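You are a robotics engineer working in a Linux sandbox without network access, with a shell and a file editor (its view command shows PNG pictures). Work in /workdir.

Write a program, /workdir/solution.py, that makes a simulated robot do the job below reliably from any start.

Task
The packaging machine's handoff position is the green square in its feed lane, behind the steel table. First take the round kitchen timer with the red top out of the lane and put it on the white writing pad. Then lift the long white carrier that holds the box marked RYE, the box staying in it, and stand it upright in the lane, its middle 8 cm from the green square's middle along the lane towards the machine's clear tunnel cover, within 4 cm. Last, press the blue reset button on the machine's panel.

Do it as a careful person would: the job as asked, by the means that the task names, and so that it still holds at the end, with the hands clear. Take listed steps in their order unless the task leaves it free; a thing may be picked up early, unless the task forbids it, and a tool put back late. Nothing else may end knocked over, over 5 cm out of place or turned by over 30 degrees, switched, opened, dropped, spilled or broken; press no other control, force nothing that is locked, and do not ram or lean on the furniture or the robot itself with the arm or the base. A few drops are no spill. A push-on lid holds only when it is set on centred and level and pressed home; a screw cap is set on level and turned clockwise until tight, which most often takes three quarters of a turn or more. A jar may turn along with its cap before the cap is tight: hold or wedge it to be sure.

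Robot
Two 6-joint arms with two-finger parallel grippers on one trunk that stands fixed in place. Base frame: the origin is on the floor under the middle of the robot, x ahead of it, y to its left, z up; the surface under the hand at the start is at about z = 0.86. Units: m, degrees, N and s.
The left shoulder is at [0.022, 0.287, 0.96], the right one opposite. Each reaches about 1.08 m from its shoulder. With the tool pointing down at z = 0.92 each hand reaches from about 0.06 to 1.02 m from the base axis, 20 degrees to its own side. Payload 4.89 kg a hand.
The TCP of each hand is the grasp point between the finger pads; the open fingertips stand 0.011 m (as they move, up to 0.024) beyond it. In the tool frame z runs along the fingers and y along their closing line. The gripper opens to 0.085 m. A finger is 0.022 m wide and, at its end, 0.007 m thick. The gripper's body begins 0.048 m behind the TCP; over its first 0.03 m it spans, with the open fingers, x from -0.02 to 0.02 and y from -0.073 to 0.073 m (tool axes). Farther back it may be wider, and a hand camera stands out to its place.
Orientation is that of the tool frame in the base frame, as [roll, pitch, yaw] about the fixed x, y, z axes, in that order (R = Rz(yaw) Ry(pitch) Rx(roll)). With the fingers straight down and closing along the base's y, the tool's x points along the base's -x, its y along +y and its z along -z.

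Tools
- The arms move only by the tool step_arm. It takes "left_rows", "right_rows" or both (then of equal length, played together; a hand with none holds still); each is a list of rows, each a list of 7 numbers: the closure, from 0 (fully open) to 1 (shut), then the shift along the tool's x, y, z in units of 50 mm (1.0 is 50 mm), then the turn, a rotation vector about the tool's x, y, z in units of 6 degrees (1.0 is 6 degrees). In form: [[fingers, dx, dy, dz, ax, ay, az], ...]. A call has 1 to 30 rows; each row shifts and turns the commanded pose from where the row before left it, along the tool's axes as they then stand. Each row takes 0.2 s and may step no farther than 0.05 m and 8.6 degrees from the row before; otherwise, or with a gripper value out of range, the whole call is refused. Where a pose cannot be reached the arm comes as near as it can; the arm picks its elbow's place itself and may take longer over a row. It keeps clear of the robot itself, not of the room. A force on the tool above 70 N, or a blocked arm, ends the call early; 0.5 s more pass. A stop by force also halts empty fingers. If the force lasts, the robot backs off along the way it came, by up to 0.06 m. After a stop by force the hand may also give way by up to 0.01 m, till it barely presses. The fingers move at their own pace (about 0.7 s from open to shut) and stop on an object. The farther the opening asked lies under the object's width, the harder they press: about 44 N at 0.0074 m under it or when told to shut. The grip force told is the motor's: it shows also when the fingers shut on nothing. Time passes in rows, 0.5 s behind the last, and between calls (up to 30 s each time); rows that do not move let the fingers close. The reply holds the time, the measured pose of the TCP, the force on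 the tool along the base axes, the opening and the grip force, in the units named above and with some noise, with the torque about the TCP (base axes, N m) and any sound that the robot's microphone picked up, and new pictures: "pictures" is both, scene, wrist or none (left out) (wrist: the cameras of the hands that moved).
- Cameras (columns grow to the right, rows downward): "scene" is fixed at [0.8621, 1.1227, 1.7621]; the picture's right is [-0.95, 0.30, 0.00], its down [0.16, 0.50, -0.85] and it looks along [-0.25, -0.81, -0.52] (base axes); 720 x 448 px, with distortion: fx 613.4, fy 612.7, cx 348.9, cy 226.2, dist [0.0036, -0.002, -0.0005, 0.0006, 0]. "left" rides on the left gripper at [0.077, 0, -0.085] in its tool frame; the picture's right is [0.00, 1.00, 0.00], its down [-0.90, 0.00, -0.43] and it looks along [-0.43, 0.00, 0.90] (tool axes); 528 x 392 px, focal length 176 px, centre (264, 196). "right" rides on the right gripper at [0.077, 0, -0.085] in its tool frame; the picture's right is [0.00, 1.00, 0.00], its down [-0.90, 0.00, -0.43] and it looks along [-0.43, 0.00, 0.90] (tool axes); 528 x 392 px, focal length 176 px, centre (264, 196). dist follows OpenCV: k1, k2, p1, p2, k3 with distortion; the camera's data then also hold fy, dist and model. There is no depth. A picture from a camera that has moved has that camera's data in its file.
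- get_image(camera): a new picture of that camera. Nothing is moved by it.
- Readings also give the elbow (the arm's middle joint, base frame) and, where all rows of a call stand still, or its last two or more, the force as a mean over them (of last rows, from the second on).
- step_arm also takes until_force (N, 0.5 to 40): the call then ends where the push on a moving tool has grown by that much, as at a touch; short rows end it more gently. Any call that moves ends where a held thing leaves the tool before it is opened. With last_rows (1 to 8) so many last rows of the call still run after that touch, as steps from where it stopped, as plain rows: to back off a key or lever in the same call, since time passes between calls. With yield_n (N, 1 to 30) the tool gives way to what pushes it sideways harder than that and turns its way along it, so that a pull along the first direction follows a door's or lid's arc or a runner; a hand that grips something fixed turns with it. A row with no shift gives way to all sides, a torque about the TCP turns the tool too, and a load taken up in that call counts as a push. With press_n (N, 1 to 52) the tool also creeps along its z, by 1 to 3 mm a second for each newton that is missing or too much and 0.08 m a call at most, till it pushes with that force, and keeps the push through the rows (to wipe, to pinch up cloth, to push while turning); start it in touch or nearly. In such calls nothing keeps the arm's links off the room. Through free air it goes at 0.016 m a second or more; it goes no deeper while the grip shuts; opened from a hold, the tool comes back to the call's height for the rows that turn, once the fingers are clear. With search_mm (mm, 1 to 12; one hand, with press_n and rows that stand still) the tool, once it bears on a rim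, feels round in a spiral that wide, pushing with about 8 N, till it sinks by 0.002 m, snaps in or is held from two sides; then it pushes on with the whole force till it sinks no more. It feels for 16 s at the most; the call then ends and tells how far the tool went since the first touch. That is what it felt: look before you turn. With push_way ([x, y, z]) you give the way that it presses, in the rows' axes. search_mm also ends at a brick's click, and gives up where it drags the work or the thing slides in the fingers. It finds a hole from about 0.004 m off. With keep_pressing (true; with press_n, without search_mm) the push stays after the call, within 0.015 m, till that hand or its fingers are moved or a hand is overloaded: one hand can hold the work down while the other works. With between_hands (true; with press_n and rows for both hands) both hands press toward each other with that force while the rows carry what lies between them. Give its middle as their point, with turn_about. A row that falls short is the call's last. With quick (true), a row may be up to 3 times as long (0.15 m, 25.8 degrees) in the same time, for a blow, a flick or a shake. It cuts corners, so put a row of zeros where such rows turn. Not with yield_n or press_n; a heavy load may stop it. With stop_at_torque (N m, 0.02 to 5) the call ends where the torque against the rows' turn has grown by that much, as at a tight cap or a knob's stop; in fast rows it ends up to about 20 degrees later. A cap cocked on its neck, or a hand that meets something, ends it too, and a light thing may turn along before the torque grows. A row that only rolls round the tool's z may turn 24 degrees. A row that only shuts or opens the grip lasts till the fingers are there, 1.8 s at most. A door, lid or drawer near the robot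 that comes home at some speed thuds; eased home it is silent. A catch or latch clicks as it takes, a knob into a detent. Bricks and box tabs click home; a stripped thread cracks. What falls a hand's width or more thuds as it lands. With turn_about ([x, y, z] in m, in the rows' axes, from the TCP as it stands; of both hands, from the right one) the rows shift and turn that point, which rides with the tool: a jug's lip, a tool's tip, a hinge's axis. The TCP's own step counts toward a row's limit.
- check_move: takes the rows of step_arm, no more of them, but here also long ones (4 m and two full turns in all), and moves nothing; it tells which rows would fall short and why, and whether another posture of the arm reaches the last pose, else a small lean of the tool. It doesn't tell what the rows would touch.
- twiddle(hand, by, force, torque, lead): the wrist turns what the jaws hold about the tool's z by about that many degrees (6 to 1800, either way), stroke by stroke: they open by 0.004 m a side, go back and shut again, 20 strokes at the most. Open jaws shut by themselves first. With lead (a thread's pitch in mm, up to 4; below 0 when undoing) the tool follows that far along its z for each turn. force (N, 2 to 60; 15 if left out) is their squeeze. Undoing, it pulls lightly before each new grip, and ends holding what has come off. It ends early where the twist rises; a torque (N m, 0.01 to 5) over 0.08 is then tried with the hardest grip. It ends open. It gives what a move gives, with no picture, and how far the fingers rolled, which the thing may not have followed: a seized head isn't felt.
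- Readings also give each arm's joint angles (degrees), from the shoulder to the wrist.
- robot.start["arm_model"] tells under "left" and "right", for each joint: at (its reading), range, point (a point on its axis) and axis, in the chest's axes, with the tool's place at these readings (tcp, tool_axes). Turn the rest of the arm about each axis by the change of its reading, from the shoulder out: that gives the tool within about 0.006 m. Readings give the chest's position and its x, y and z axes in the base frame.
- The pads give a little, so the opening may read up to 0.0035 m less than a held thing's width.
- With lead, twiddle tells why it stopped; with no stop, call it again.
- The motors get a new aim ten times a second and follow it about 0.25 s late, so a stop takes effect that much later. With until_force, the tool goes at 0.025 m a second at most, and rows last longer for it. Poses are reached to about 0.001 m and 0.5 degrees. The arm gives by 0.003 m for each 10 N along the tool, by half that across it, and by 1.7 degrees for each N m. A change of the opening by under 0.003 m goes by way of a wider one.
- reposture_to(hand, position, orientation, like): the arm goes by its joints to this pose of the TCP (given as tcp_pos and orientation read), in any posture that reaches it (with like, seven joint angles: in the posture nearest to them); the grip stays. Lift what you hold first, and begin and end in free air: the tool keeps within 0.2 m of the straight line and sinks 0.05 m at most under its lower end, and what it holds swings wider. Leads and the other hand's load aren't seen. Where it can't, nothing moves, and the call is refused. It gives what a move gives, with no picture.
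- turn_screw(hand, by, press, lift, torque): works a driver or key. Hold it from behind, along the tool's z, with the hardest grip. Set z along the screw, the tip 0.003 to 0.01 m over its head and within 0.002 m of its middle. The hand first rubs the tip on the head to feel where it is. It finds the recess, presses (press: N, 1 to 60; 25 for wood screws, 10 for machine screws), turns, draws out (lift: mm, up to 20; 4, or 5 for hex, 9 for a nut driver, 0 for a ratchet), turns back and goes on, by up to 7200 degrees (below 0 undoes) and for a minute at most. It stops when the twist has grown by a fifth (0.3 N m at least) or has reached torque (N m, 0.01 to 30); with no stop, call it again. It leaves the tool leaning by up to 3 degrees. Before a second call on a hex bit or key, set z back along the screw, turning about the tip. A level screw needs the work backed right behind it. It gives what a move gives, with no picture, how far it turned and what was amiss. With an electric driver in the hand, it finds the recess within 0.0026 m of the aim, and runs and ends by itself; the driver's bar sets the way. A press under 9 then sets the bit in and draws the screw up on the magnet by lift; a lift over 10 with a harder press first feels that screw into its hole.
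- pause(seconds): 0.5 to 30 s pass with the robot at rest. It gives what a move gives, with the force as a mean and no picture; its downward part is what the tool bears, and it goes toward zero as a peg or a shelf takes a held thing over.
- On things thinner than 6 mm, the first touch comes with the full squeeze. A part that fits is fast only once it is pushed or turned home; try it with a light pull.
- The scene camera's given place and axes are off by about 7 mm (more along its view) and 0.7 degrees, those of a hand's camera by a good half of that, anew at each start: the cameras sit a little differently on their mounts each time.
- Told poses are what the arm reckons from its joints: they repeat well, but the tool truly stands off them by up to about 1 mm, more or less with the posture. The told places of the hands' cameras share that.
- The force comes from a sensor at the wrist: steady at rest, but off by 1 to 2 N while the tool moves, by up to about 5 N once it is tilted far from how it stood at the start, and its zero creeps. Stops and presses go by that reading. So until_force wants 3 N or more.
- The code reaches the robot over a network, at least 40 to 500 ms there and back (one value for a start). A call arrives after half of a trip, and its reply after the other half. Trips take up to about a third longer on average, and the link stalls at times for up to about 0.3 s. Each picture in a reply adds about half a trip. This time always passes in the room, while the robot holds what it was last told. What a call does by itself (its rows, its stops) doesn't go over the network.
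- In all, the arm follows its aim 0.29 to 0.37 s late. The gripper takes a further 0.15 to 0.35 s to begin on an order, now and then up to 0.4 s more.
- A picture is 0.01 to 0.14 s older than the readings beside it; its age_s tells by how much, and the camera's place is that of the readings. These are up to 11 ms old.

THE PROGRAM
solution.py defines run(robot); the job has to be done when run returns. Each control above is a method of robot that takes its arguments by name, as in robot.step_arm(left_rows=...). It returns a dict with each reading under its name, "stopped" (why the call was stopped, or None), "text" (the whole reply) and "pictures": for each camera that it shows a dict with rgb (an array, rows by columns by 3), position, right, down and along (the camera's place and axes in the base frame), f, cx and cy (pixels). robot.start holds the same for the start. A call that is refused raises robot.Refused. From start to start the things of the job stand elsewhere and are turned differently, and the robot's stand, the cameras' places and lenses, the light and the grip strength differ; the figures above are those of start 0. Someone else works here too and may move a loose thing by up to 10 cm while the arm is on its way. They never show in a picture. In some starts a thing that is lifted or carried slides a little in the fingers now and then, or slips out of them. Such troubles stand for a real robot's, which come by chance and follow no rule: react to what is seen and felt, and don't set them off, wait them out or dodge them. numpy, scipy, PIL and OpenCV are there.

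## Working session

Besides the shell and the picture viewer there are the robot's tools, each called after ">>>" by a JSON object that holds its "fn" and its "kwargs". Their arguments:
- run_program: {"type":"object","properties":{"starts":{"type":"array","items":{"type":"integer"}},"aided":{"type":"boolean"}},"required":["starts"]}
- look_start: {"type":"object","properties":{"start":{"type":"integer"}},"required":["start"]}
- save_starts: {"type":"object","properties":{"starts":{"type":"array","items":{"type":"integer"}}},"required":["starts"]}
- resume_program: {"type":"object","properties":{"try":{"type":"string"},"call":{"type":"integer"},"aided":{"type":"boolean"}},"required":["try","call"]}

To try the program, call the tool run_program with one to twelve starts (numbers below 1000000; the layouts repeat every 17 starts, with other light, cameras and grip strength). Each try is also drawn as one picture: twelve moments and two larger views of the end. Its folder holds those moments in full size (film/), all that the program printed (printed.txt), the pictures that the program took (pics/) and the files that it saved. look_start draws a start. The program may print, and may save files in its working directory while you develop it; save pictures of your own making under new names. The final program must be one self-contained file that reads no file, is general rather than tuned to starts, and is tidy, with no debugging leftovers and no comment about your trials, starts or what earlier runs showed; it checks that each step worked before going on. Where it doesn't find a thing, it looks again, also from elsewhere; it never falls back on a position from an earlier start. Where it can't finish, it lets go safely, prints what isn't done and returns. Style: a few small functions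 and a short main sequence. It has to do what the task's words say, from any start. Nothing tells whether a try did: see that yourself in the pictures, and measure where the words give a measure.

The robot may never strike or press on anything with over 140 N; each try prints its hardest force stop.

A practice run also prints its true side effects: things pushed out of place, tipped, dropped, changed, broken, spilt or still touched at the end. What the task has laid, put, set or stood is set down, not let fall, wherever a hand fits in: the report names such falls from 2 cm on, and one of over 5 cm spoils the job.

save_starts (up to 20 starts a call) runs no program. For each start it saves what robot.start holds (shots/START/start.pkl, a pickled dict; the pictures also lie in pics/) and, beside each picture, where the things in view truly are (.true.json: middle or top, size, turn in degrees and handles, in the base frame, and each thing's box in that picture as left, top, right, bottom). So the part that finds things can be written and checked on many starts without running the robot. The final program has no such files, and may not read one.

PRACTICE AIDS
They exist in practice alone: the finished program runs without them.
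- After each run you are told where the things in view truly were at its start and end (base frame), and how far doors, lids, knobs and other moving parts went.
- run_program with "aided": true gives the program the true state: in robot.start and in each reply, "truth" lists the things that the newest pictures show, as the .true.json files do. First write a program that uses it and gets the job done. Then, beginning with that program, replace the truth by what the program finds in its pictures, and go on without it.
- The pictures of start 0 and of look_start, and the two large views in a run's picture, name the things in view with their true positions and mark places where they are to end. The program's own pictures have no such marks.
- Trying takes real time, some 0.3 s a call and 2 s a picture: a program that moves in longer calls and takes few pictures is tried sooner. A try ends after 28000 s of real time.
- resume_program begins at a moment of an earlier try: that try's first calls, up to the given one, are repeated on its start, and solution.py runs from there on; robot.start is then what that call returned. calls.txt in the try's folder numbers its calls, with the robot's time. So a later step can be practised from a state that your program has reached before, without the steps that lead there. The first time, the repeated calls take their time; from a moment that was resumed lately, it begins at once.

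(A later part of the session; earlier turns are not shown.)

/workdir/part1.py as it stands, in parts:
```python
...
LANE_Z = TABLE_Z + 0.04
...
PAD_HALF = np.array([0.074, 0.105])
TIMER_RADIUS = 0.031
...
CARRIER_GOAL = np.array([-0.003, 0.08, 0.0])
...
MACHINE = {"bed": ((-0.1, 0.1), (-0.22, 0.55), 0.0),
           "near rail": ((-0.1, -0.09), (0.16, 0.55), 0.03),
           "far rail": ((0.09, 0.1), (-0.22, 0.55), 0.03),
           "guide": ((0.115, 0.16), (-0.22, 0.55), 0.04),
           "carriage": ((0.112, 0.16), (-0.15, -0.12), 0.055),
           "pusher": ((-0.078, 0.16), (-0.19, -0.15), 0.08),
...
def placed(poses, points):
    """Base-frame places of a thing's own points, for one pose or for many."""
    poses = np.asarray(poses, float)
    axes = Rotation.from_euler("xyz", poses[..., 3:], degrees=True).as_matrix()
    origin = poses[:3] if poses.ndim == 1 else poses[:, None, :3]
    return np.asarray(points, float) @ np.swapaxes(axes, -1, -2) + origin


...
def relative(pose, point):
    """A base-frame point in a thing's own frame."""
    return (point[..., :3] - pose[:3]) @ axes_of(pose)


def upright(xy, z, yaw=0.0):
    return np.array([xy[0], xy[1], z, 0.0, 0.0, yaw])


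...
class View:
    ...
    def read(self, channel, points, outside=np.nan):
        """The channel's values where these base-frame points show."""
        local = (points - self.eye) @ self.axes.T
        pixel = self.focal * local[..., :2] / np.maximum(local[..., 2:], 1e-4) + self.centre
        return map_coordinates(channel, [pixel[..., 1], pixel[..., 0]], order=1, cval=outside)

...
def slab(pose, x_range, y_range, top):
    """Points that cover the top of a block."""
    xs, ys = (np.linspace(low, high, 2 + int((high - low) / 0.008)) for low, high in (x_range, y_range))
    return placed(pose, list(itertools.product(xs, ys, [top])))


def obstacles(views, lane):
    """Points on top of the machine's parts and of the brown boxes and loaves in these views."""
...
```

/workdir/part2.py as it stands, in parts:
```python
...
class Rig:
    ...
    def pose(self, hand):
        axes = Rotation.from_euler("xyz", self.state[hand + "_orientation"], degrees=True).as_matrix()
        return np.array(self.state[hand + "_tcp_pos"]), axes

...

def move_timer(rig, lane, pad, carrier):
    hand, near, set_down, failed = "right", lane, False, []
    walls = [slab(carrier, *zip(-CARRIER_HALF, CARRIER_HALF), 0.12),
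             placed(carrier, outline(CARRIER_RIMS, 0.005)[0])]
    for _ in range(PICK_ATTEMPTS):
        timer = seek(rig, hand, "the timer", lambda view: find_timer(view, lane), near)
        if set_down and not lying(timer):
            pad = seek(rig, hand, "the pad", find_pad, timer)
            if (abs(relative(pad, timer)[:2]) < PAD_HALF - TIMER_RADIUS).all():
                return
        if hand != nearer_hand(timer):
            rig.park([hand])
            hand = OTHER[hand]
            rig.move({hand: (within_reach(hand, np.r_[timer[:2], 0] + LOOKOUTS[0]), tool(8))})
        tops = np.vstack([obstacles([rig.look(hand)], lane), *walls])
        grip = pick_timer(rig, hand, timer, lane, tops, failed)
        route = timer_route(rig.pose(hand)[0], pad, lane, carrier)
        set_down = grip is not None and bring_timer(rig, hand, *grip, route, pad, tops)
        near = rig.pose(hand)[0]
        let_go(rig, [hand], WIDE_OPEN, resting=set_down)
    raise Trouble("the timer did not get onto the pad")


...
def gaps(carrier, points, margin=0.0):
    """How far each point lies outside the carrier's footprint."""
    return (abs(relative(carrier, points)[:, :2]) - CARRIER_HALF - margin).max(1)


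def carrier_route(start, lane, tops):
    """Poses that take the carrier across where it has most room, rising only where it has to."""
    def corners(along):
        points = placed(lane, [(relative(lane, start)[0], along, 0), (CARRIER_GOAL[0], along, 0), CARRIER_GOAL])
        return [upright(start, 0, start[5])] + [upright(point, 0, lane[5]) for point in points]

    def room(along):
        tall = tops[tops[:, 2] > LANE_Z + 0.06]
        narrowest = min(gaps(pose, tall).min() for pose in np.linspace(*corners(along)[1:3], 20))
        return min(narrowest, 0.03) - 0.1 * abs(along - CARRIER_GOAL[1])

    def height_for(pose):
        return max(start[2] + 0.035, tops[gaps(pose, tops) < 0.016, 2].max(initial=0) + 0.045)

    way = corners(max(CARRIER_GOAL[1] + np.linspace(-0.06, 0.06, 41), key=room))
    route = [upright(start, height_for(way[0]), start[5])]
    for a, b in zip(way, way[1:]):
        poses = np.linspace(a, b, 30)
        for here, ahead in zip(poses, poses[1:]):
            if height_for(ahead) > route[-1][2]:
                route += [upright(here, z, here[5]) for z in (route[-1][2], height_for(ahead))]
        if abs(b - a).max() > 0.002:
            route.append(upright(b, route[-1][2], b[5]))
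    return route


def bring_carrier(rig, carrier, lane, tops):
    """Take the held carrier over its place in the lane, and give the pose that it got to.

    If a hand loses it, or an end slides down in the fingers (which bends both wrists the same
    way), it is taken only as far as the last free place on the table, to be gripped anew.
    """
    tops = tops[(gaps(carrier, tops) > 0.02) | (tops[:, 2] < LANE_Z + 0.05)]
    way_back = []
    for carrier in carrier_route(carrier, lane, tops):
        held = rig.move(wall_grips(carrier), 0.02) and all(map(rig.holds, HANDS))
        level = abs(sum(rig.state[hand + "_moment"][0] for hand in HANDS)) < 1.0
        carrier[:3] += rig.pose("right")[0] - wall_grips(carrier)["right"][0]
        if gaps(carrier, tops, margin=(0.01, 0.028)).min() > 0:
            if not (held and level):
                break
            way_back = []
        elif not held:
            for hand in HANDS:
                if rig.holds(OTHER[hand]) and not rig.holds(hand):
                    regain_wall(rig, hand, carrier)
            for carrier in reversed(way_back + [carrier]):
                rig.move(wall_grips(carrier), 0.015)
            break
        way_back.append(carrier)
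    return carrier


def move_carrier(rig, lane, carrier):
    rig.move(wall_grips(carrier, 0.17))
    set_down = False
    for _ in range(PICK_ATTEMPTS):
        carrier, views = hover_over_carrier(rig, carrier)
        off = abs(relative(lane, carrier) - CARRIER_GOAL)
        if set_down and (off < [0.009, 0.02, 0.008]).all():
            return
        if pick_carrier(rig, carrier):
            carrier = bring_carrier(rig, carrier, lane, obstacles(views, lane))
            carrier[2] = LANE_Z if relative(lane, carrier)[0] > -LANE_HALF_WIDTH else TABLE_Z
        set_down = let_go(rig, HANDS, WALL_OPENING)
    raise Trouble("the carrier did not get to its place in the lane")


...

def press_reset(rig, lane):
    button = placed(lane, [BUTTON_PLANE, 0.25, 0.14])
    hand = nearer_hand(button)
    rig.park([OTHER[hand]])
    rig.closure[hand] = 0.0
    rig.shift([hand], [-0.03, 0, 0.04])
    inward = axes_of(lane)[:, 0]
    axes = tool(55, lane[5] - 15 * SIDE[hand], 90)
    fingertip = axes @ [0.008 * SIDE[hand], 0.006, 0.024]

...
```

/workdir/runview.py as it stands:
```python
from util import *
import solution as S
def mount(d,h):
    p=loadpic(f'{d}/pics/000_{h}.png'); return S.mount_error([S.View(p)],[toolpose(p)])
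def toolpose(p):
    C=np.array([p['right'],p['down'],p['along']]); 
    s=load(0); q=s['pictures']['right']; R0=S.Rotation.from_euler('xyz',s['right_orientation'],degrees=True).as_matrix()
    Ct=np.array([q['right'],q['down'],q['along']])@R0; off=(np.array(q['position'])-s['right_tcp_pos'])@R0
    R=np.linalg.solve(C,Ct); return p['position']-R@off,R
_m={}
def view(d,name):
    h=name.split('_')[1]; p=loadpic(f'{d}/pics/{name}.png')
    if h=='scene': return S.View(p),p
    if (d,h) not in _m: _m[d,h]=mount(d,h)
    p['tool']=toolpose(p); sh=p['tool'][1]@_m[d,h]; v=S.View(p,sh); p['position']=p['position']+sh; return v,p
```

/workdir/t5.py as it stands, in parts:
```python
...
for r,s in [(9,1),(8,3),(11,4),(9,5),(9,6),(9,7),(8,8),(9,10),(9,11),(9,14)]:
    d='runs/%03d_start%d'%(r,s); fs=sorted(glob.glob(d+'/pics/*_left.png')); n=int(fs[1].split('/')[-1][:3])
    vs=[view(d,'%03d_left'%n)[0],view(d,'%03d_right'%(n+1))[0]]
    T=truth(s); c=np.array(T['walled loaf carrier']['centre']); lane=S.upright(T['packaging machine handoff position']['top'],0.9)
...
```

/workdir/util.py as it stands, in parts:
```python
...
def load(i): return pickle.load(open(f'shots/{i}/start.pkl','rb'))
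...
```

View /workdir/v/a.png

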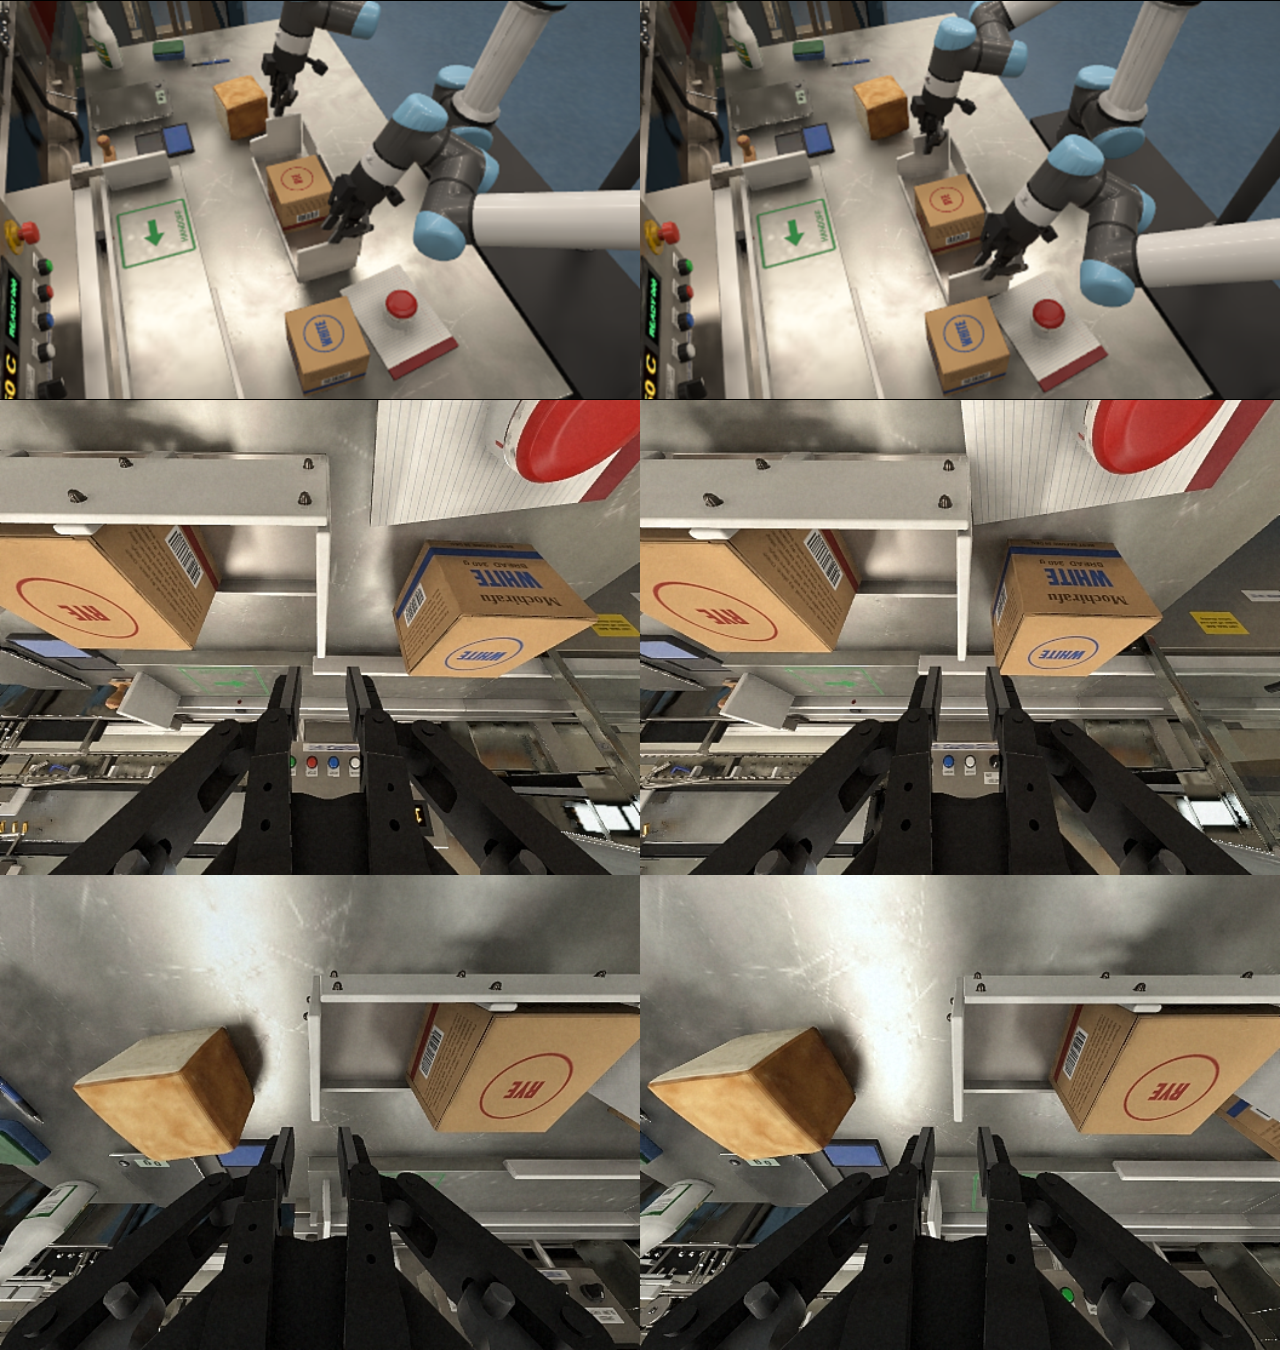

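```bash
cd /workdir && cat util.py | head -60; ls shots | tr '\n' ' '; ls shots/0 shots/0/pics; python3 -c "
import json;print(json.dumps(json.load(open('shots/0/pics/000_scene.true.json')))[:2500])"; cat mk.sh; cat final.py; cat mkf.py; cat ev.py; cat short.sh mid.sh
```

```text
import pickle,cv2,numpy as np,json,glob
from tab import truth
def load(i): return pickle.load(open(f'shots/{i}/start.pkl','rb'))
def proj(p,X):
    X=np.atleast_2d(np.asarray(X,float))-p['position']
    R=np.array([p['right'],p['down'],p['along']])
    c=X@R.T
    x,y=c[...,0]/c[...,2],c[...,1]/c[...,2]
    if 'dist' in p:
        k1,k2,p1,p2,k3=p['dist']; r=x*x+y*y; g=1+k1*r+k2*r*r+k3*r**3
        x,y=x*g+2*p1*x*y+p2*(r+2*x*x),y*g+p1*(r+2*y*y)+2*p2*x*y
    return np.stack([p['f']*x+p['cx'],p.get('fy',p['f'])*y+p['cy']],-1)
def loadpic(path):
    p=json.load(open(path[:-4]+'.json'))
    p={k:(np.array(v) if isinstance(v,list) else v) for k,v in p.items()}
    p['rgb']=cv2.imread(path)[...,::-1].copy(); return p
def crop(p,X,half,size):
    u,v=proj(p,X)[0]
    s=size/(2*half)
    M=np.array([[s,0,-(u-half)*s],[0,s,-(v-half)*s]])
    return cv2.warpAffine(p['rgb'][...,::-1].copy(),M,(size,size),flags=cv2.INTER_CUBIC),M
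def grid(ims,n):
    ims=list(ims)
    while len(ims)%n: ims.append(ims[0]*0)
    return np.vstack([np.hstack(ims[j:j+n]) for j in range(0,len(ims),n)])
0 1 10 11 12 13 14 15 16 17 18 19 2 20 21 22 23 24 25 26 27 28 29 3 30 31 32 33 34 35 36 37 38 39 4 40 41 42 43 44 45 46 47 48 49 5 50 51 52 53 54 55 56 6 7 8 9 shots/0:
pics
start.pkl

shots/0/pics:
000_left.json
000_left.png
000_left.true.json
000_right.json
000_right.png
000_right.true.json
000_scene.json
000_scene.png
000_scene.true.json
{"time_s": 0.0, "things": [{"name": "kitchen timer", "centre": [0.909, -0.264, 0.917], "size": [0.062, 0.062, 0.034], "yaw": -173.0, "tilt": 0, "foot_top_z": [0.9, 0.934], "box": [157, 238, 183, 256]}, {"name": "writing pad", "centre": [0.28, 0.215, 0.864], "size": [0.148, 0.21, 0.008], "yaw": 8.0, "tilt": 0, "foot_top_z": [0.86, 0.868], "box": [425, 292, 536, 370]}, {"name": "walled loaf carrier", "centre": [0.462, -0.151, 0.929], "size": [0.146, 0.387, 0.138], "yaw": 0.0, "tilt": 0, "foot_top_z": [0.86, 0.998], "box": [306, 176, 403, 298]}, {"name": "packaging machine handoff position", "top": [0.88, -0.22, 0.9], "size": [0.164, 0.164], "yaw": -90.0}, {"name": "packaging machine reset button", "centre": [1.054, 0.02, 1.04], "handles": [[1.046, 0.02, 1.04]], "moves": "slides", "axis": [1.0, 0.0, 0.0], "now": -0.0, "shut_open": [0.0, 0.004], "box": [95, 273, 100, 282]}, {"name": "small white bread box", "centre": [0.537, 0.21, 0.915], "size": [0.12, 0.12, 0.11], "yaw": -92.0, "tilt": 0, "foot_top_z": [0.86, 0.97], "box": [333, 290, 407, 377]}, {"name": "small rye bread box", "centre": [0.467, -0.15, 0.92], "size": [0.12, 0.12, 0.11], "yaw": -90.0, "tilt": 0, "foot_top_z": [0.865, 0.975], "box": [320, 205, 379, 270]}, {"name": "bread block", "centre": [0.6, -0.55, 0.919], "corners": [[0.662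, -0.596, 0.895], [0.647, -0.489, 0.896], [0.538, -0.505, 0.895], [0.553, -0.611, 0.895]], "top_z": 0.978, "box": [243, 152, 292, 205]}]}
cat part1.py part2.py debug.py > solution.py
import re
s=open('part1.py').read()+open('part2.py').read()
out=[]
for l in s.split('\n'):
    if re.match(r"\s*Q(\[|\.setdefault|=\{\})",l): continue
    out.append(re.sub(r"; Q\[.*$","",l))
s='\n'.join(out)
assert not re.search(r"\bQ\b",s)
open('solution.py','w').write(s)
print(len(out),'lines; longest',max(map(len,out)))
import sys,os
from util import load
C=eval(sys.argv[1]); os.system('sh mk.sh')
open('solution.py','a').write(open('force.py').read()+'CASES=%r\n'%{'%.4f'%load(k)['left_tcp_pos'][0]:v for k,v in C.items()})
import sys,re,glob
for d in sorted(glob.glob('runs/%s_start*'%sys.argv[1]), key=lambda d:int(d.split('start')[1])):
    try: L=open(d+'/log.txt').read().split('\n')
    except Exception as e: print(d,e); continue
    ev=[]; n=0
    for l in L:
        m=re.match(r'(\d+) ',l)
        if m: n=int(m[1])
        if '!' in l and 'changed by as much' not in l and 'heard: click' not in l: ev.append('%d:%s'%(n,l.strip()[2:70]))
        if ' None {' in l: ev.append('%d:%s'%(n,l.strip()[:60]))
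        if 'check' in l: ev.append('%d:short'%n)
    print(d.split('/')[1], n, '|'.join(ev), open(d+'/printed.txt').read().strip()[:200])
sed -E "s/ M \[[^]]*\]//; s/walled loaf //; s/the force on the tool changed.*/touch/; s/  +/ /g" runs/$1/log.txt | grep -v "get_image\|rye bread" | cut -c1-140
grep -v "get_image\|rye bread" runs/$1/log.txt | sed -E 's/  +/ /g; s/walled loaf //; s/the force on the tool changed.*/touch/; s/\[ /[/g' | awk -v a=$2 -v b=$3 '$1 ~ /^[0-9]+$/ {n=$1} n>=a && n<=b' | cut -c1-125
```

```bash
cd /workdir && grep -n "Q" part2.py | head -60; ls
```

```text
162:            Q['room']=(_,height,tilt)
aided1.py
base.py
debug.py
ev.py
final.py
fm2.py
fmap.py
force.py
kin.py
ly.py
ly2.py
ly3.py
mid.sh
mk.sh
mkf.py
o0.txt
o1.txt
ob.py
old_part1.py
old_part2.py
ov.py
p1.py
part1.py
part2.py
pics
runs
runview.py
sheet.py
short.sh
shots
sl.py
solution.py
start0
t1.py
t2.py
t3.py
t4.py
t5.py
t6.py
tab.py
util.py
v
v2_part1.py
v2_part2.py
wr.py
```

```bash
cd /workdir && cp solution.py sol_020.py && cp part1.py v3_part1.py && cp part2.py v3_part2.py && cat tab.py; cat debug.py; cat force.py; cat > rt.py <<'E'
import numpy as np,json,glob,sys
import solution as S
def T(i):
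    t={}
    for f in glob.glob(f'shots/{i}/pics/*.true.json'):
        for th in json.load(open(f))['things']: t[th['name']]=th
    return t
def scene(i):
    t=T(i)
    c=t['walled loaf carrier']; car=S.upright(c['centre'],S.TABLE_Z,c['yaw'])
    l=t['packaging machine handoff position']; lane=S.upright(l['top'],S.LANE_Z,l['yaw']+90)
    p=t['writing pad']; pad=S.upright(p['centre'],S.PAD_Z,p['yaw'])
    tops=[S.slab(lane,*q) for q in S.MACHINE.values()]
    w=t.get('small white bread box')
    if w: tops.append(S.slab(S.upright(w['centre'],S.TABLE_Z,w['yaw']),(-.06,.06),(-.06,.06),S.BOX_TOP))
    b=t.get('bread block')
    if b: tops.append(S.slab(S.upright(b['centre'],S.TABLE_Z,0),(-.055,.055),(-.055,.055),S.BOX_TOP))
    return car,lane,pad,np.vstack(tops)
if __name__=='__main__':
  for i in range(17):
    car,lane,pad,tops=scene(i)
    tops = tops[(S.gaps(car, tops) > 0.02) | (tops[:, 2] < S.LANE_Z + 0.05)]
    r=S.carrier_route(car,lane,tops)
    P=np.vstack([np.linspace(a,b,30) for a,b in zip(r,r[1:])])
    pp=S.slab(pad,*zip(-S.PAD_HALF,S.PAD_HALF),0)
    gt=min(S.gaps(p,pad[None,:3]).min() for p in P)-S.TIMER_RADIUS
    gp=min(S.gaps(p,pp).min() for p in P)
    print(i,'car',car[[0,1,5]].round(3),'pad',pad[[0,1,5]].round(3),'lane y',lane[1],'leg1 %.3f'%(r[1][1]-r[0][1]),'gap timer %.3f pad %.3f (start %.3f)'%(gt,gp,S.gaps(car,pp).min()),[round(q[2],3) for q in r])
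E
python3 rt.py
```

```text
import json,pickle,sys,glob
import numpy as np
def truth(i):
    T={}
    for c in ('scene','left','right'):
        for t in json.load(open(f'shots/{i}/pics/000_{c}.true.json'))['things']:
            T[t['name']]=t
    return T
if __name__=='__main__':
    ids=sorted(int(p.split('/')[1]) for p in glob.glob('shots/*'))
    names=set()
    for i in ids: names|=set(truth(i))
    for n in sorted(names):
        print(n)
        for i in ids:
            t=truth(i).get(n)
            if t: print('  ',i,{k:v for k,v in t.items() if k not in('name','box','corners','moves','shut_open')})
    for i in ids:
        s=pickle.load(open(f'shots/{i}/start.pkl','rb'))
        p=s['pictures']['scene']
        print(i,s['left_tcp_pos'],s['left_orientation'],s['right_tcp_pos'],s['right_orientation'],s['chest position'],p['position'],p['along'],p['f'],s['pictures']['left']['f'],s['pictures']['right']['f'], list(s['pictures']['left'].keys()))


# ---- development logging
_run = run
def run(robot):
    import traceback
    np.set_printoptions(precision=4, suppress=True, linewidth=250)
    log = open('log.txt', 'w'); T = {}; n = [0]
    def say(*a): print(*a, file=log, flush=True)
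    def truth(r):
        for t in r.get('truth', []):
            k = t['name']
            if k not in ('dial',) and 'centre' in t and k in T and (np.abs(np.subtract(t['centre'], T[k]['centre'])).max() > 0.0015):
                say('         TRUE', k, t['centre'], t.get('yaw'), t.get('tilt'))
            T[k] = t
    truth(robot.start)
    class R:
        start = robot.start; Refused = robot.Refused
        def __getattr__(s, name):
            def call(**kw):
                r = getattr(robot, name)(**kw); n[0] += 1
                if name in ('step_arm', 'pause'):
                    for h in HANDS:
                        if h + '_rows' in kw or name == 'pause':
                            say(n[0], r['t'], h[0], r[h + '_tcp_pos'], np.round(r[h + '_orientation']).astype(int), 'F', r[h + '_wrist_force'], 'M', r[h + '_moment'], 'w', r[h + '_width'], r[h + '_gripper_force'])
                    for l in r['text'].split('\n'):
                        if not l.startswith(('t:', 'left_', 'right_', 'chest', 'left joints', 'right joints')): say('     !', l[:110])
                elif name == 'check_move':
                    if 'fall short' in r['text']: say(n[0], 'check', r['text'][:130])
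                else: say(n[0], name, kw)
                truth(r)
                return r
            return call
    def wrap(name, tn):
        f = globals()[name]
        def g(*a, **k):
            Q.clear(); p = f(*a, **k); t = T.get(tn); e = ''
            if t and p is not None:
                c = t['handles'][0] if 'handles' in t else t.get('centre', t.get('top'))
                e = 'ERR %s' % ((p[:3] - c)[:3 if len(p) == 3 else 2] * 1000).round(1)
            say('   ', name, p if tn else '', {k: np.round(np.array(v, float), 3).tolist() for k, v in Q.items()}, e); return p
        globals()[name] = g
    for a in (('find_lane', 'packaging machine handoff position'), ('find_timer', 'kitchen timer'), ('find_pad', 'writing pad'), ('find_carrier', 'walled loaf carrier'), ('find_button', 'packaging machine reset button'), ('roomy_grip', None), ('timer_is_at', None)): wrap(*a)
    _run(R())


# ---- forced faults (development only)
_run2 = run
def run(robot):
    key = '%.4f' % robot.start['left_tcp_pos'][0]
    case = CASES.get(key); done = []
    if case and case[0] == 'carrier':
        _, hands, X = case; m0 = Rig.move
        def m(self, goals, step=0.04, **o):
            h = 'right'; p = self.pose(h)[0]
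            if not done and len(goals) == 2 and self.holds(h) and p[0] < X <= goals[h][0][0]:
                done.append(1); n = 1 + int(np.linalg.norm(goals[h][0] - p) / step)
                k = max(int(n * (p[0] - X) / (p[0] - goals[h][0][0])) - 3, 0)
                rows = {g: self.rows(g, goals[g], n)[:k + 4] for g in HANDS}
                for g in hands:
                    for r in rows[g][k:]: r[0] = 0.82
                self.state = self.robot.step_arm(**{g + '_rows': rows[g] for g in HANDS}); self.grip(hands, 0); return False
            return m0(self, goals, step, **o)
        Rig.move = m
    if case and case[0] == 'timer':
        _, i, X = case; m0 = Rig.move
        def m(self, goals, step=0.04, **o):
            h = list(goals)[0]; p = self.pose(h)[0]
            if not done and self.holds(h) and (p[i] - X) * (goals[h][0][i] - X) < 0:
                done.append(1); n = 1 + int(np.linalg.norm(goals[h][0] - p) / step); rows = self.rows(h, goals[h], n)
                k = max(int(n * (p[i] - X) / (p[i] - goals[h][0][i])), 0); rows = rows[:k + 4]
                for r in rows[k:]: r[0] = 0.2
                self.state = self.robot.step_arm(**{h + '_rows': rows}); self.grip([h], 0); return False
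            return m0(self, goals, step, **o)
        Rig.move = m
    _run2(robot)
0 car [ 0.462 -0.151  0.   ] pad [0.28  0.215 8.   ] lane y -0.22 leg1 0.011 gap timer 0.130 pad 0.062 (start 0.072) [np.float64(0.895), np.float64(0.895), np.float64(0.895), np.float64(0.975), np.float64(0.975)]
1 car [ 0.545 -0.117  0.   ] pad [  0.303   0.149 149.   ] lane y -0.27 leg1 -0.073 gap timer 0.138 pad 0.080 (start 0.080) [np.float64(0.895), np.float64(0.895), np.float64(0.895), np.float64(0.975), np.float64(0.975)]
2 car [ 0.612 -0.251  0.   ] pad [ 2.96e-01 -5.40e-02  1.02e+02] lane y -0.32 leg1 0.011 gap timer 0.212 pad 0.125 (start 0.125) [np.float64(0.895), np.float64(0.895), np.float64(0.895), np.float64(0.975), np.float64(0.975)]
3 car [ 0.545 -0.314  0.   ] pad [ 3.22e-01 -7.00e-03 -1.13e+02] lane y -0.27 leg1 0.090 gap timer 0.119 pad 0.031 (start 0.061) [np.float64(0.895), np.float64(0.895), np.float64(1.02), np.float64(1.02), np.float64(1.02), np.float64(1.025), np.float64(1.025), np.float64(1.025)]
4 car [ 0.545 -0.272  0.   ] pad [ 0.421  0.165 31.   ] lane y -0.27 leg1 0.076 gap timer 0.136 pad 0.047 (start 0.115) [np.float64(0.895), np.float64(0.895), np.float64(0.895), np.float64(0.975), np.float64(0.975), np.float64(0.975)]
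5 car [ 0.545 -0.243  0.   ] pad [0.445 0.08  8.   ] lane y -0.22 leg1 0.088 gap timer 0.010 pad -0.053 (start 0.024) [np.float64(0.895), np.float64(0.895), np.float64(0.895), np.float64(0.975), np.float64(0.975), np.float64(0.975)]
6 car [ 0.545 -0.256  0.   ] pad [0.454 0.077 8.   ] lane y -0.27 leg1 0.066 gap timer 0.042 pad -0.026 (start 0.031) [np.float64(0.895), np.float64(0.895), np.float64(0.895), np.float64(0.975), np.float64(0.975)]
7 car [ 0.545 -0.183  0.   ] pad [  0.356   0.125 -98.   ] lane y -0.22 leg1 0.043 gap timer 0.085 pad 0.018 (start 0.026) [np.float64(0.895), np.float64(0.895), np.float64(0.895), np.float64(0.975), np.float64(0.975)]
8 car [ 0.631 -0.001  0.   ] pad [  0.367   0.227 -53.   ] lane y -0.07 leg1 0.011 gap timer 0.160 pad 0.063 (start 0.063) [np.float64(0.895), np.float64(0.895), np.float64(0.895), np.float64(0.975), np.float64(0.975)]
9 car [ 0.456 -0.251  0.   ] pad [ 3.30e-01  1.14e-01 -1.64e+02] lane y -0.32 leg1 0.011 gap timer 0.129 pad 0.052 (start 0.060) [np.float64(0.895), np.float64(0.895), np.float64(0.895), np.float64(0.975), np.float64(0.975)]
10 car [ 0.545 -0.253  0.   ] pad [ 3.02e-01 -9.40e-02  1.37e+02] lane y -0.27 leg1 0.063 gap timer 0.139 pad 0.044 (start 0.044) [np.float64(0.895), np.float64(0.895), np.float64(0.895), np.float64(0.975), np.float64(0.975)]
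11 car [ 0.545 -0.289  0.   ] pad [ 3.41e-01  8.00e-03 -1.10e+01] lane y -0.32 leg1 0.049 gap timer 0.100 pad 0.056 (start 0.064) [np.float64(0.895), np.float64(0.895), np.float64(0.895), np.float64(0.975), np.float64(0.975)]
12 car [ 0.589 -0.251  0.   ] pad [   0.301    0.16  -145.   ] lane y -0.32 leg1 0.011 gap timer 0.184 pad 0.136 (start 0.142) [np.float64(0.895), np.float64(0.895), np.float64(0.895), np.float64(0.975), np.float64(0.975)]
13 car [ 0.545 -0.145  0.   ] pad [ 0.322  0.043 40.   ] lane y -0.27 leg1 -0.045 gap timer 0.119 pad 0.026 (start 0.026) [np.float64(0.895), np.float64(0.895), np.float64(0.895), np.float64(0.975), np.float64(0.975)]
14 car [ 0.545 -0.152  0.   ] pad [ 3.18e-01  6.90e-02 -1.14e+02] lane y -0.27 leg1 -0.038 gap timer 0.123 pad 0.037 (start 0.037) [np.float64(0.895), np.float64(0.895), np.float64(0.895), np.float64(0.975), np.float64(0.975)]
15 car [ 0.51  -0.202  0.   ] pad [ 0.334  0.164 -5.   ] lane y -0.27 leg1 0.012 gap timer 0.129 pad 0.049 (start 0.061) [np.float64(0.895), np.float64(0.895), np.float64(0.895), np.float64(0.975), np.float64(0.975)]
16 car [ 0.491 -0.151  0.   ] pad [0.39  0.214 3.   ] lane y -0.22 leg1 0.011 gap timer 0.129 pad 0.054 (start 0.064) [np.float64(0.895), np.float64(0.895), np.float64(0.895), np.float64(0.975), np.float64(0.975)]
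```

View /workdir/runs/020_start204/film.png

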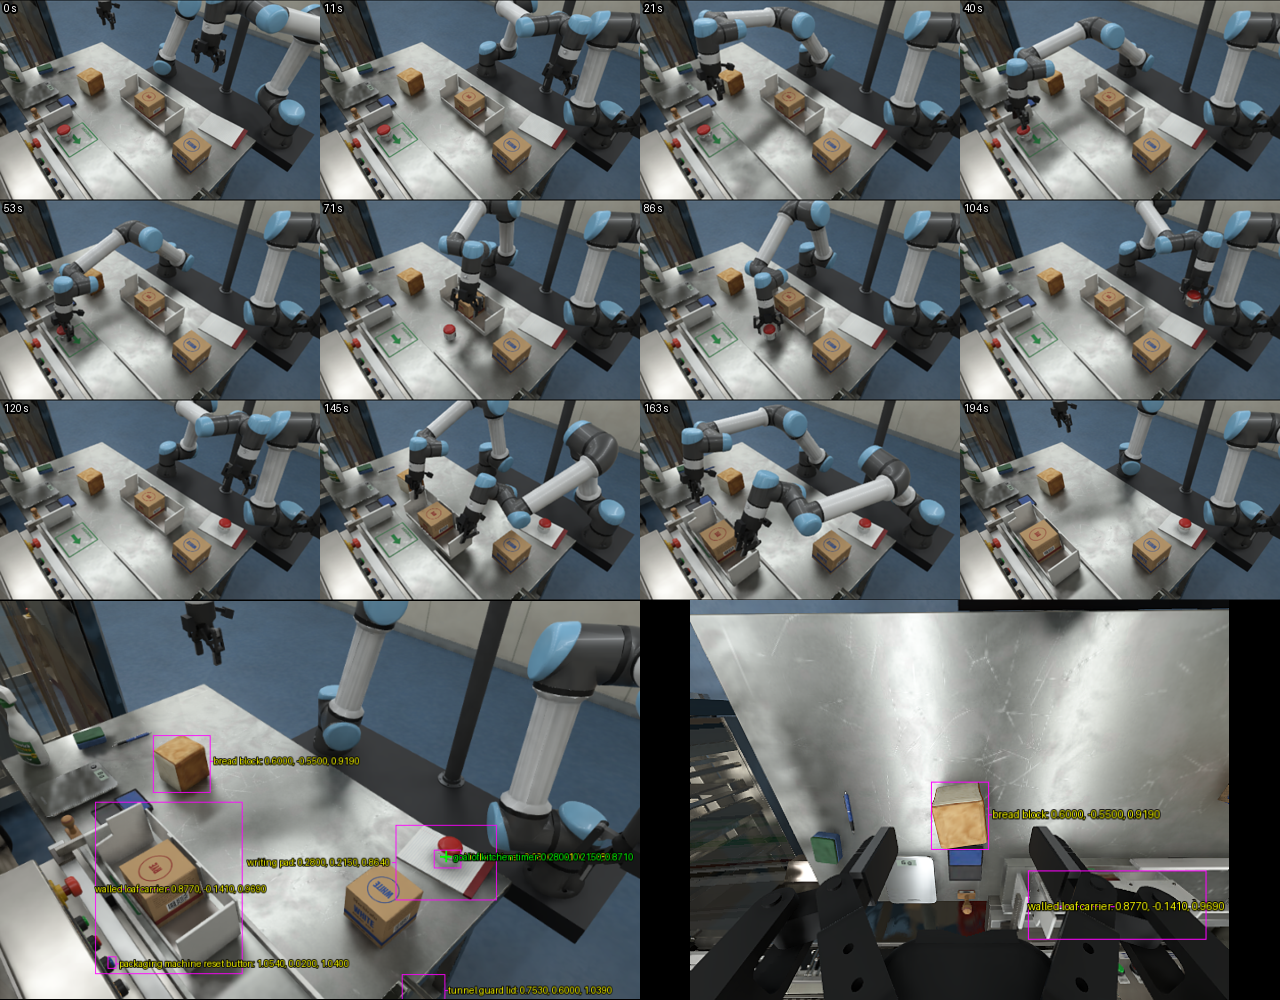

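View /workdir/runs/020_start205/film.png

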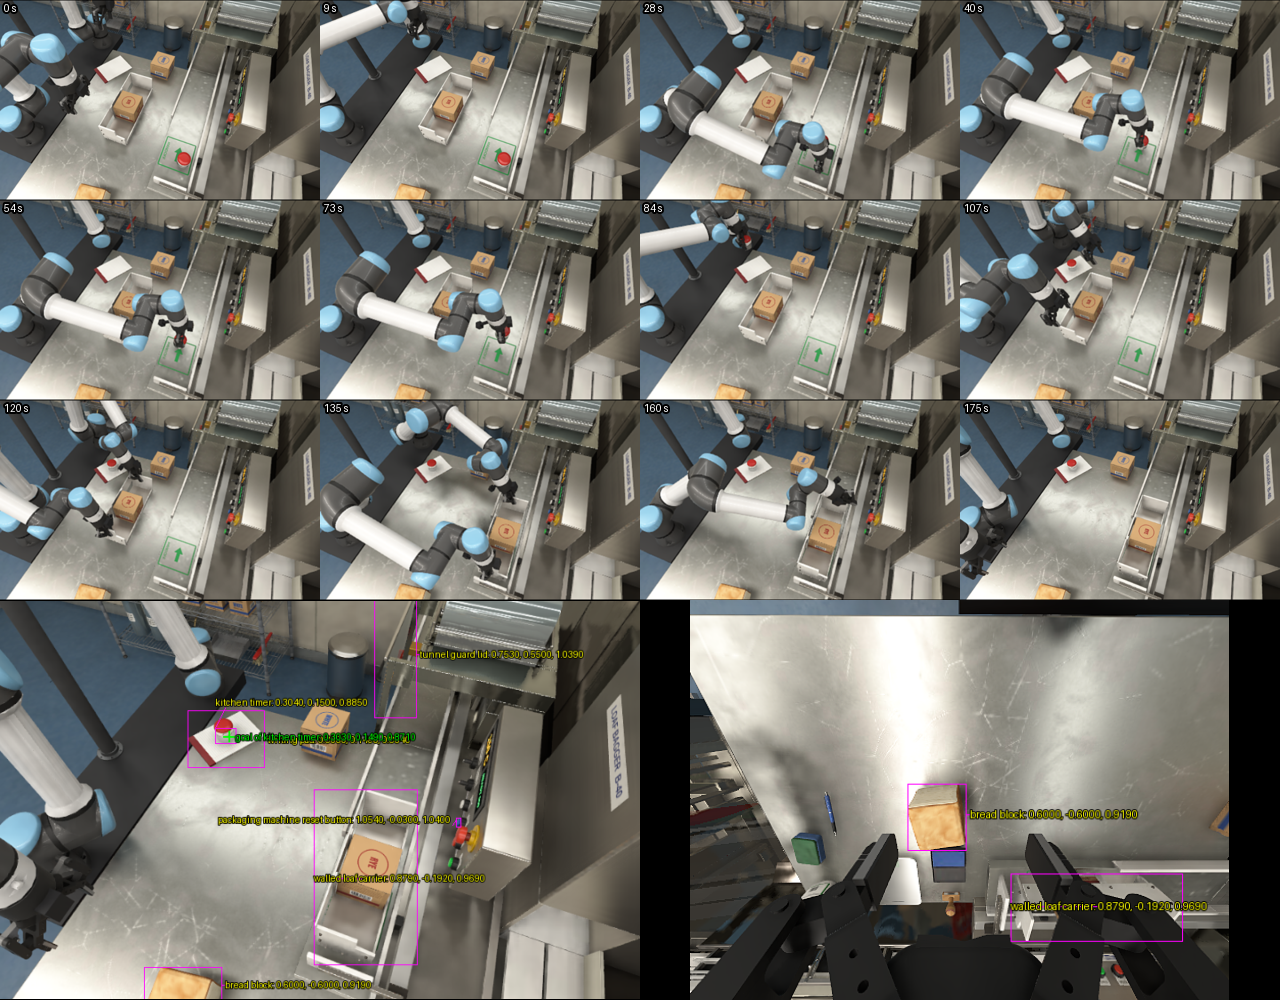

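View /workdir/runs/020_start209/film.png

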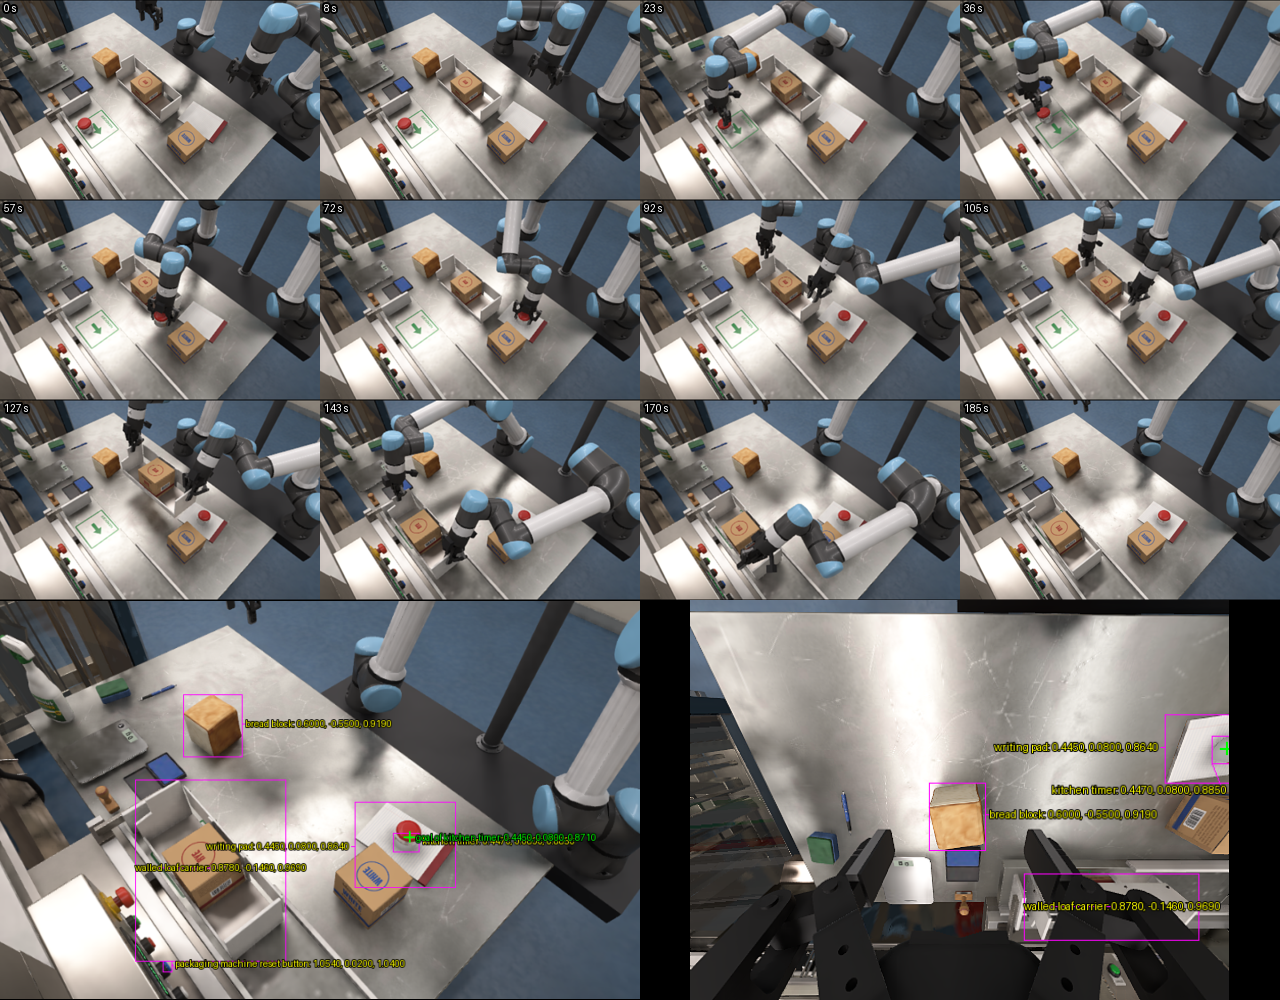

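```bash
cd /workdir && cat > sig.py <<'E'
import sys,glob,itertools
for d in sorted(glob.glob('runs/%s_start*'%sys.argv[1])):
    c=[l.split()[3] for l in open(d+'/calls.txt')]
    s=''.join({'step_arm':'s','get_image':'I','check_move':'c','pause':'P'}[x] for x in c)
    print(d[-3:],len(c),' '.join((str(len(list(g))) if k=='s' else k*len(list(g))) for k,g in itertools.groupby(s)))
E
python3 sig.py 020
```

```text
200 69 1 I 1 II 1 II 1 I 1 II 1 I c 2 I 7 I c 6 I 1 I 2 II 14 II 3 I 1 I 6
201 80 1 I 1 II 1 II 1 I 1 II 1 I c 2 I 3 II 1 I c 2 I 7 I c 6 I 1 I 2 II 14 II 3 I 1 I 6
202 87 1 I 1 II 1 II 1 I 1 II 1 I c 2 I 5 P 3 II 1 I c 3 I 7 I c 6 I 1 I 2 II 14 II 3 I 1 I 6
203 80 1 I 1 II 1 II 1 I 1 II 1 I c 2 I 3 II 1 I c 2 I 7 I c 6 I 1 I 2 II 14 II 3 I 1 I 6
204 101 1 I 1 II 1 II 1 I 1 II 1 I c 2 I 2 P 3 II 1 I c 2 I 5 P 3 II 1 I c 3 I 7 I c 6 I 1 I 2 II 14 II 3 I 1 I 6
205 94 1 I 1 II 1 II 1 I 1 II 1 I c 2 I 3 II 1 I c 2 I 2 P 3 II 1 I c 2 I 7 I c 6 I 1 I 2 II 14 II 3 I 1 I 6
206 83 1 I 1 II 1 II 1 I 1 II 1 I c 2 I 3 II 1 I c 2 I 7 I c 6 I 1 I 2 II 1 II 14 II 3 I 1 I 6
207 84 1 I 1 II 1 II 1 I 1 II 1 I c 2 I 3 II 1 I c 2 I 7 I c 6 I 1 I 2 II 18 II 3 I 1 I 6
208 70 1 I 1 II 1 II 1 I 1 II 1 I c 2 I 7 I c 6 I 1 I 2 II 15 II 3 I 1 I 6
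209 94 1 I 1 II 1 II 1 I 1 II 1 I c 5 II 1 I c 2 I 7 I c 6 I 1 I 2 II 10 II 17 II 3 I 1 I 6
210 82 1 I 1 II 1 II 1 I 1 II 1 I c 2 I 7 I c 6 I 1 I 2 II 11 II 14 II 3 I 1 I 6
211 69 1 I 1 II 1 II 1 I 1 II 1 I c 2 I 7 I c 6 I 1 I 2 II 14 II 3 I 1 I 6
```

```bash
cd /workdir && python3 - <<'E'
s=open('part2.py').read()
a=s.index('def carrier_route('); b=s.index('    route = [upright(start, height_for(way[0]), start[5])]')
s=s[:a]+'''def carrier_way(start, lane, pad, tops):
    """Corners that lead the carrier ahead until it clears the pad, then along to the roomiest crossing."""
    def corners(along, ahead=0.0):
        x, y, _ = relative(lane, start) + [ahead, 0, 0]
        points = [start, *placed(lane, [(x, y, 0), (x, along, 0), (CARRIER_GOAL[0], along, 0), CARRIER_GOAL])]
        return np.array([upright(point, 0, yaw) for point, yaw in zip(points, 2 * [start[5]] + 3 * [lane[5]])])

    def room(way, points, enough):
        return min(enough, *(gaps(pose, points).min() for pose in np.vstack(np.linspace(way[:-1], way[1:], 20))))

    tall, paper = tops[tops[:, 2] > LANE_Z + 0.06], slab(pad, *zip(-PAD_HALF, PAD_HALF), 0)
    crossing = max(CARRIER_GOAL[1] + np.linspace(-0.06, 0.06, 41),
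                   key=lambda along: room(corners(along)[2:4], tall, 0.03) - 0.1 * abs(along - CARRIER_GOAL[1]))
    return max((corners(crossing, ahead) for ahead in np.linspace(0, 0.14, 8)),
               key=lambda way: round(room(way, paper, 0.012) + room(way[:3], tall, 0.012), 3))


def carrier_route(start, way, tops):
    """Poses that take the carrier along its way, rising only where it has to."""
    def height_for(pose):
        return max(start[2] + 0.035, tops[gaps(pose, tops) < 0.016, 2].max(initial=0) + 0.045)

'''+s[b:]
def rep(x,y):
    global s
    assert s.count(x)==1,(x,s.count(x)); s=s.replace(x,y)
rep('def bring_carrier(rig, carrier, lane, tops):','def bring_carrier(rig, carrier, lane, pad, tops):')
rep('carrier_route(carrier, lane, tops):','carrier_route(carrier, carrier_way(carrier, lane, pad, tops), tops):')
rep('def move_carrier(rig, lane, carrier):','def move_carrier(rig, lane, pad, carrier):\n    """Stand the carrier in the lane, and see that it is at its place."""')
rep('bring_carrier(rig, carrier, lane, obstacles','bring_carrier(rig, carrier, lane, pad, obstacles')
rep('def move_timer(rig, lane, pad, carrier):','def move_timer(rig, lane, pad, carrier):\n    """Stand the timer on the pad, see that it is there, and give the pad\'s pose."""')
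rep('''< PAD_HALF - TIMER_RADIUS).all():
                return
''','''< PAD_HALF - TIMER_RADIUS).all():
                return pad
''')
rep('        move_timer(rig, lane, pad, carrier)\n','        pad = move_timer(rig, lane, pad, carrier)\n')
rep('        move_carrier(rig, lane, carrier)\n','        move_carrier(rig, lane, pad, carrier)\n')
rep('def press_reset(rig, lane):','def press_reset(rig, lane):\n    """Find the blue button with a hand camera and press it with the shut fingers until it clicks."""')
open('part2.py','w').write(s)
E
python3 final.py && cat > rt2.py <<'E'
from rt import *
import sol_020 as O, time
from runview import view
def rep(tag,car,lane,pad,tops):
    tops = tops[(S.gaps(car, tops) > 0.02) | (tops[:, 2] < S.LANE_Z + 0.05)]
    t=time.process_time(); w=S.carrier_way(car,lane,pad,tops); r=S.carrier_route(car,w,tops); t=time.process_time()-t
    o=O.carrier_route(car,lane,tops)
    P=np.vstack([np.linspace(a,b,30) for a,b in zip(r,r[1:])])
    pp=S.slab(pad,*zip(-S.PAD_HALF,S.PAD_HALF),0)
    gt=min(S.gaps(p,pad[None,:3]).min() for p in P)-S.TIMER_RADIUS
    gp=min(S.gaps(p,pp).min() for p in P)
    same=len(o)==len(r) and np.allclose(o,r)
    print(tag,'%.1fs gap timer %.3f pad %.3f'%(t,gt,gp),'same as before' if same else np.round(np.array(r)[:,:3],3).tolist())
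for i in range(17): rep(i,*scene(i))
for k in range(200,212):
    d=f'runs/020_start{k}'; car,lane,pad,_=scene(k%17)
    L=sorted(glob.glob(d+'/pics/*_left.png'))[1]; n=int(L.split('/')[-1][:3])
    vs=[view(d,'%03d_left'%n)[0],view(d,'%03d_right'%(n+1))[0]]
    rep(k,car,lane,pad,S.obstacles(vs,lane))
E
python3 rt2.py
```

```text
763 lines; longest 116
0 0.2s gap timer 0.130 pad 0.062 same as before
1 0.2s gap timer 0.138 pad 0.080 same as before
2 0.2s gap timer 0.212 pad 0.125 same as before
3 0.2s gap timer 0.119 pad 0.031 same as before
4 0.2s gap timer 0.136 pad 0.047 same as before
5 0.2s gap timer 0.076 pad 0.019 [[0.545, -0.243, 0.895], [0.625, -0.243, 0.895], [0.625, -0.155, 0.895], [0.686, -0.155, 0.895], [0.686, -0.155, 0.975], [0.877, -0.155, 0.975], [0.877, -0.14, 0.975]]
6 0.2s gap timer 0.087 pad 0.030 [[0.545, -0.256, 0.895], [0.645, -0.256, 0.895], [0.645, -0.19, 0.895], [0.685, -0.19, 0.895], [0.685, -0.19, 0.975], [0.877, -0.19, 0.975]]
7 0.2s gap timer 0.085 pad 0.018 same as before
8 0.1s gap timer 0.160 pad 0.063 same as before
9 0.2s gap timer 0.129 pad 0.052 same as before
10 0.2s gap timer 0.139 pad 0.044 same as before
11 0.2s gap timer 0.100 pad 0.056 same as before
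12 0.2s gap timer 0.184 pad 0.136 same as before
13 0.2s gap timer 0.119 pad 0.026 same as before
14 0.2s gap timer 0.123 pad 0.037 same as before
15 0.2s gap timer 0.129 pad 0.049 same as before
16 0.2s gap timer 0.129 pad 0.054 same as before
200 0.2s gap timer 0.119 pad 0.026 same as before
201 0.2s gap timer 0.123 pad 0.037 same as before
202 0.2s gap timer 0.129 pad 0.049 same as before
203 0.2s gap timer 0.129 pad 0.054 same as before
204 0.2s gap timer 0.130 pad 0.062 same as before
205 0.2s gap timer 0.138 pad 0.080 same as before
206 0.2s gap timer 0.212 pad 0.125 same as before
207 0.2s gap timer 0.119 pad 0.034 same as before
208 0.2s gap timer 0.139 pad 0.050 same as before
209 0.2s gap timer 0.076 pad 0.019 [[0.545, -0.243, 0.895], [0.625, -0.243, 0.895], [0.625, -0.164, 0.895], [0.625, -0.164, 1.02], [0.625, -0.161, 1.02], [0.712, -0.161, 1.02], [0.712, -0.161, 1.025], [0.877, -0.161, 1.025], [0.877, -0.14, 1.025]]
210 0.2s gap timer 0.087 pad 0.030 [[0.545, -0.256, 0.895], [0.645, -0.256, 0.895], [0.645, -0.19, 0.895], [0.685, -0.19, 0.895], [0.685, -0.19, 0.975], [0.877, -0.19, 0.975]]
211 0.2s gap timer 0.085 pad 0.018 same as before
```

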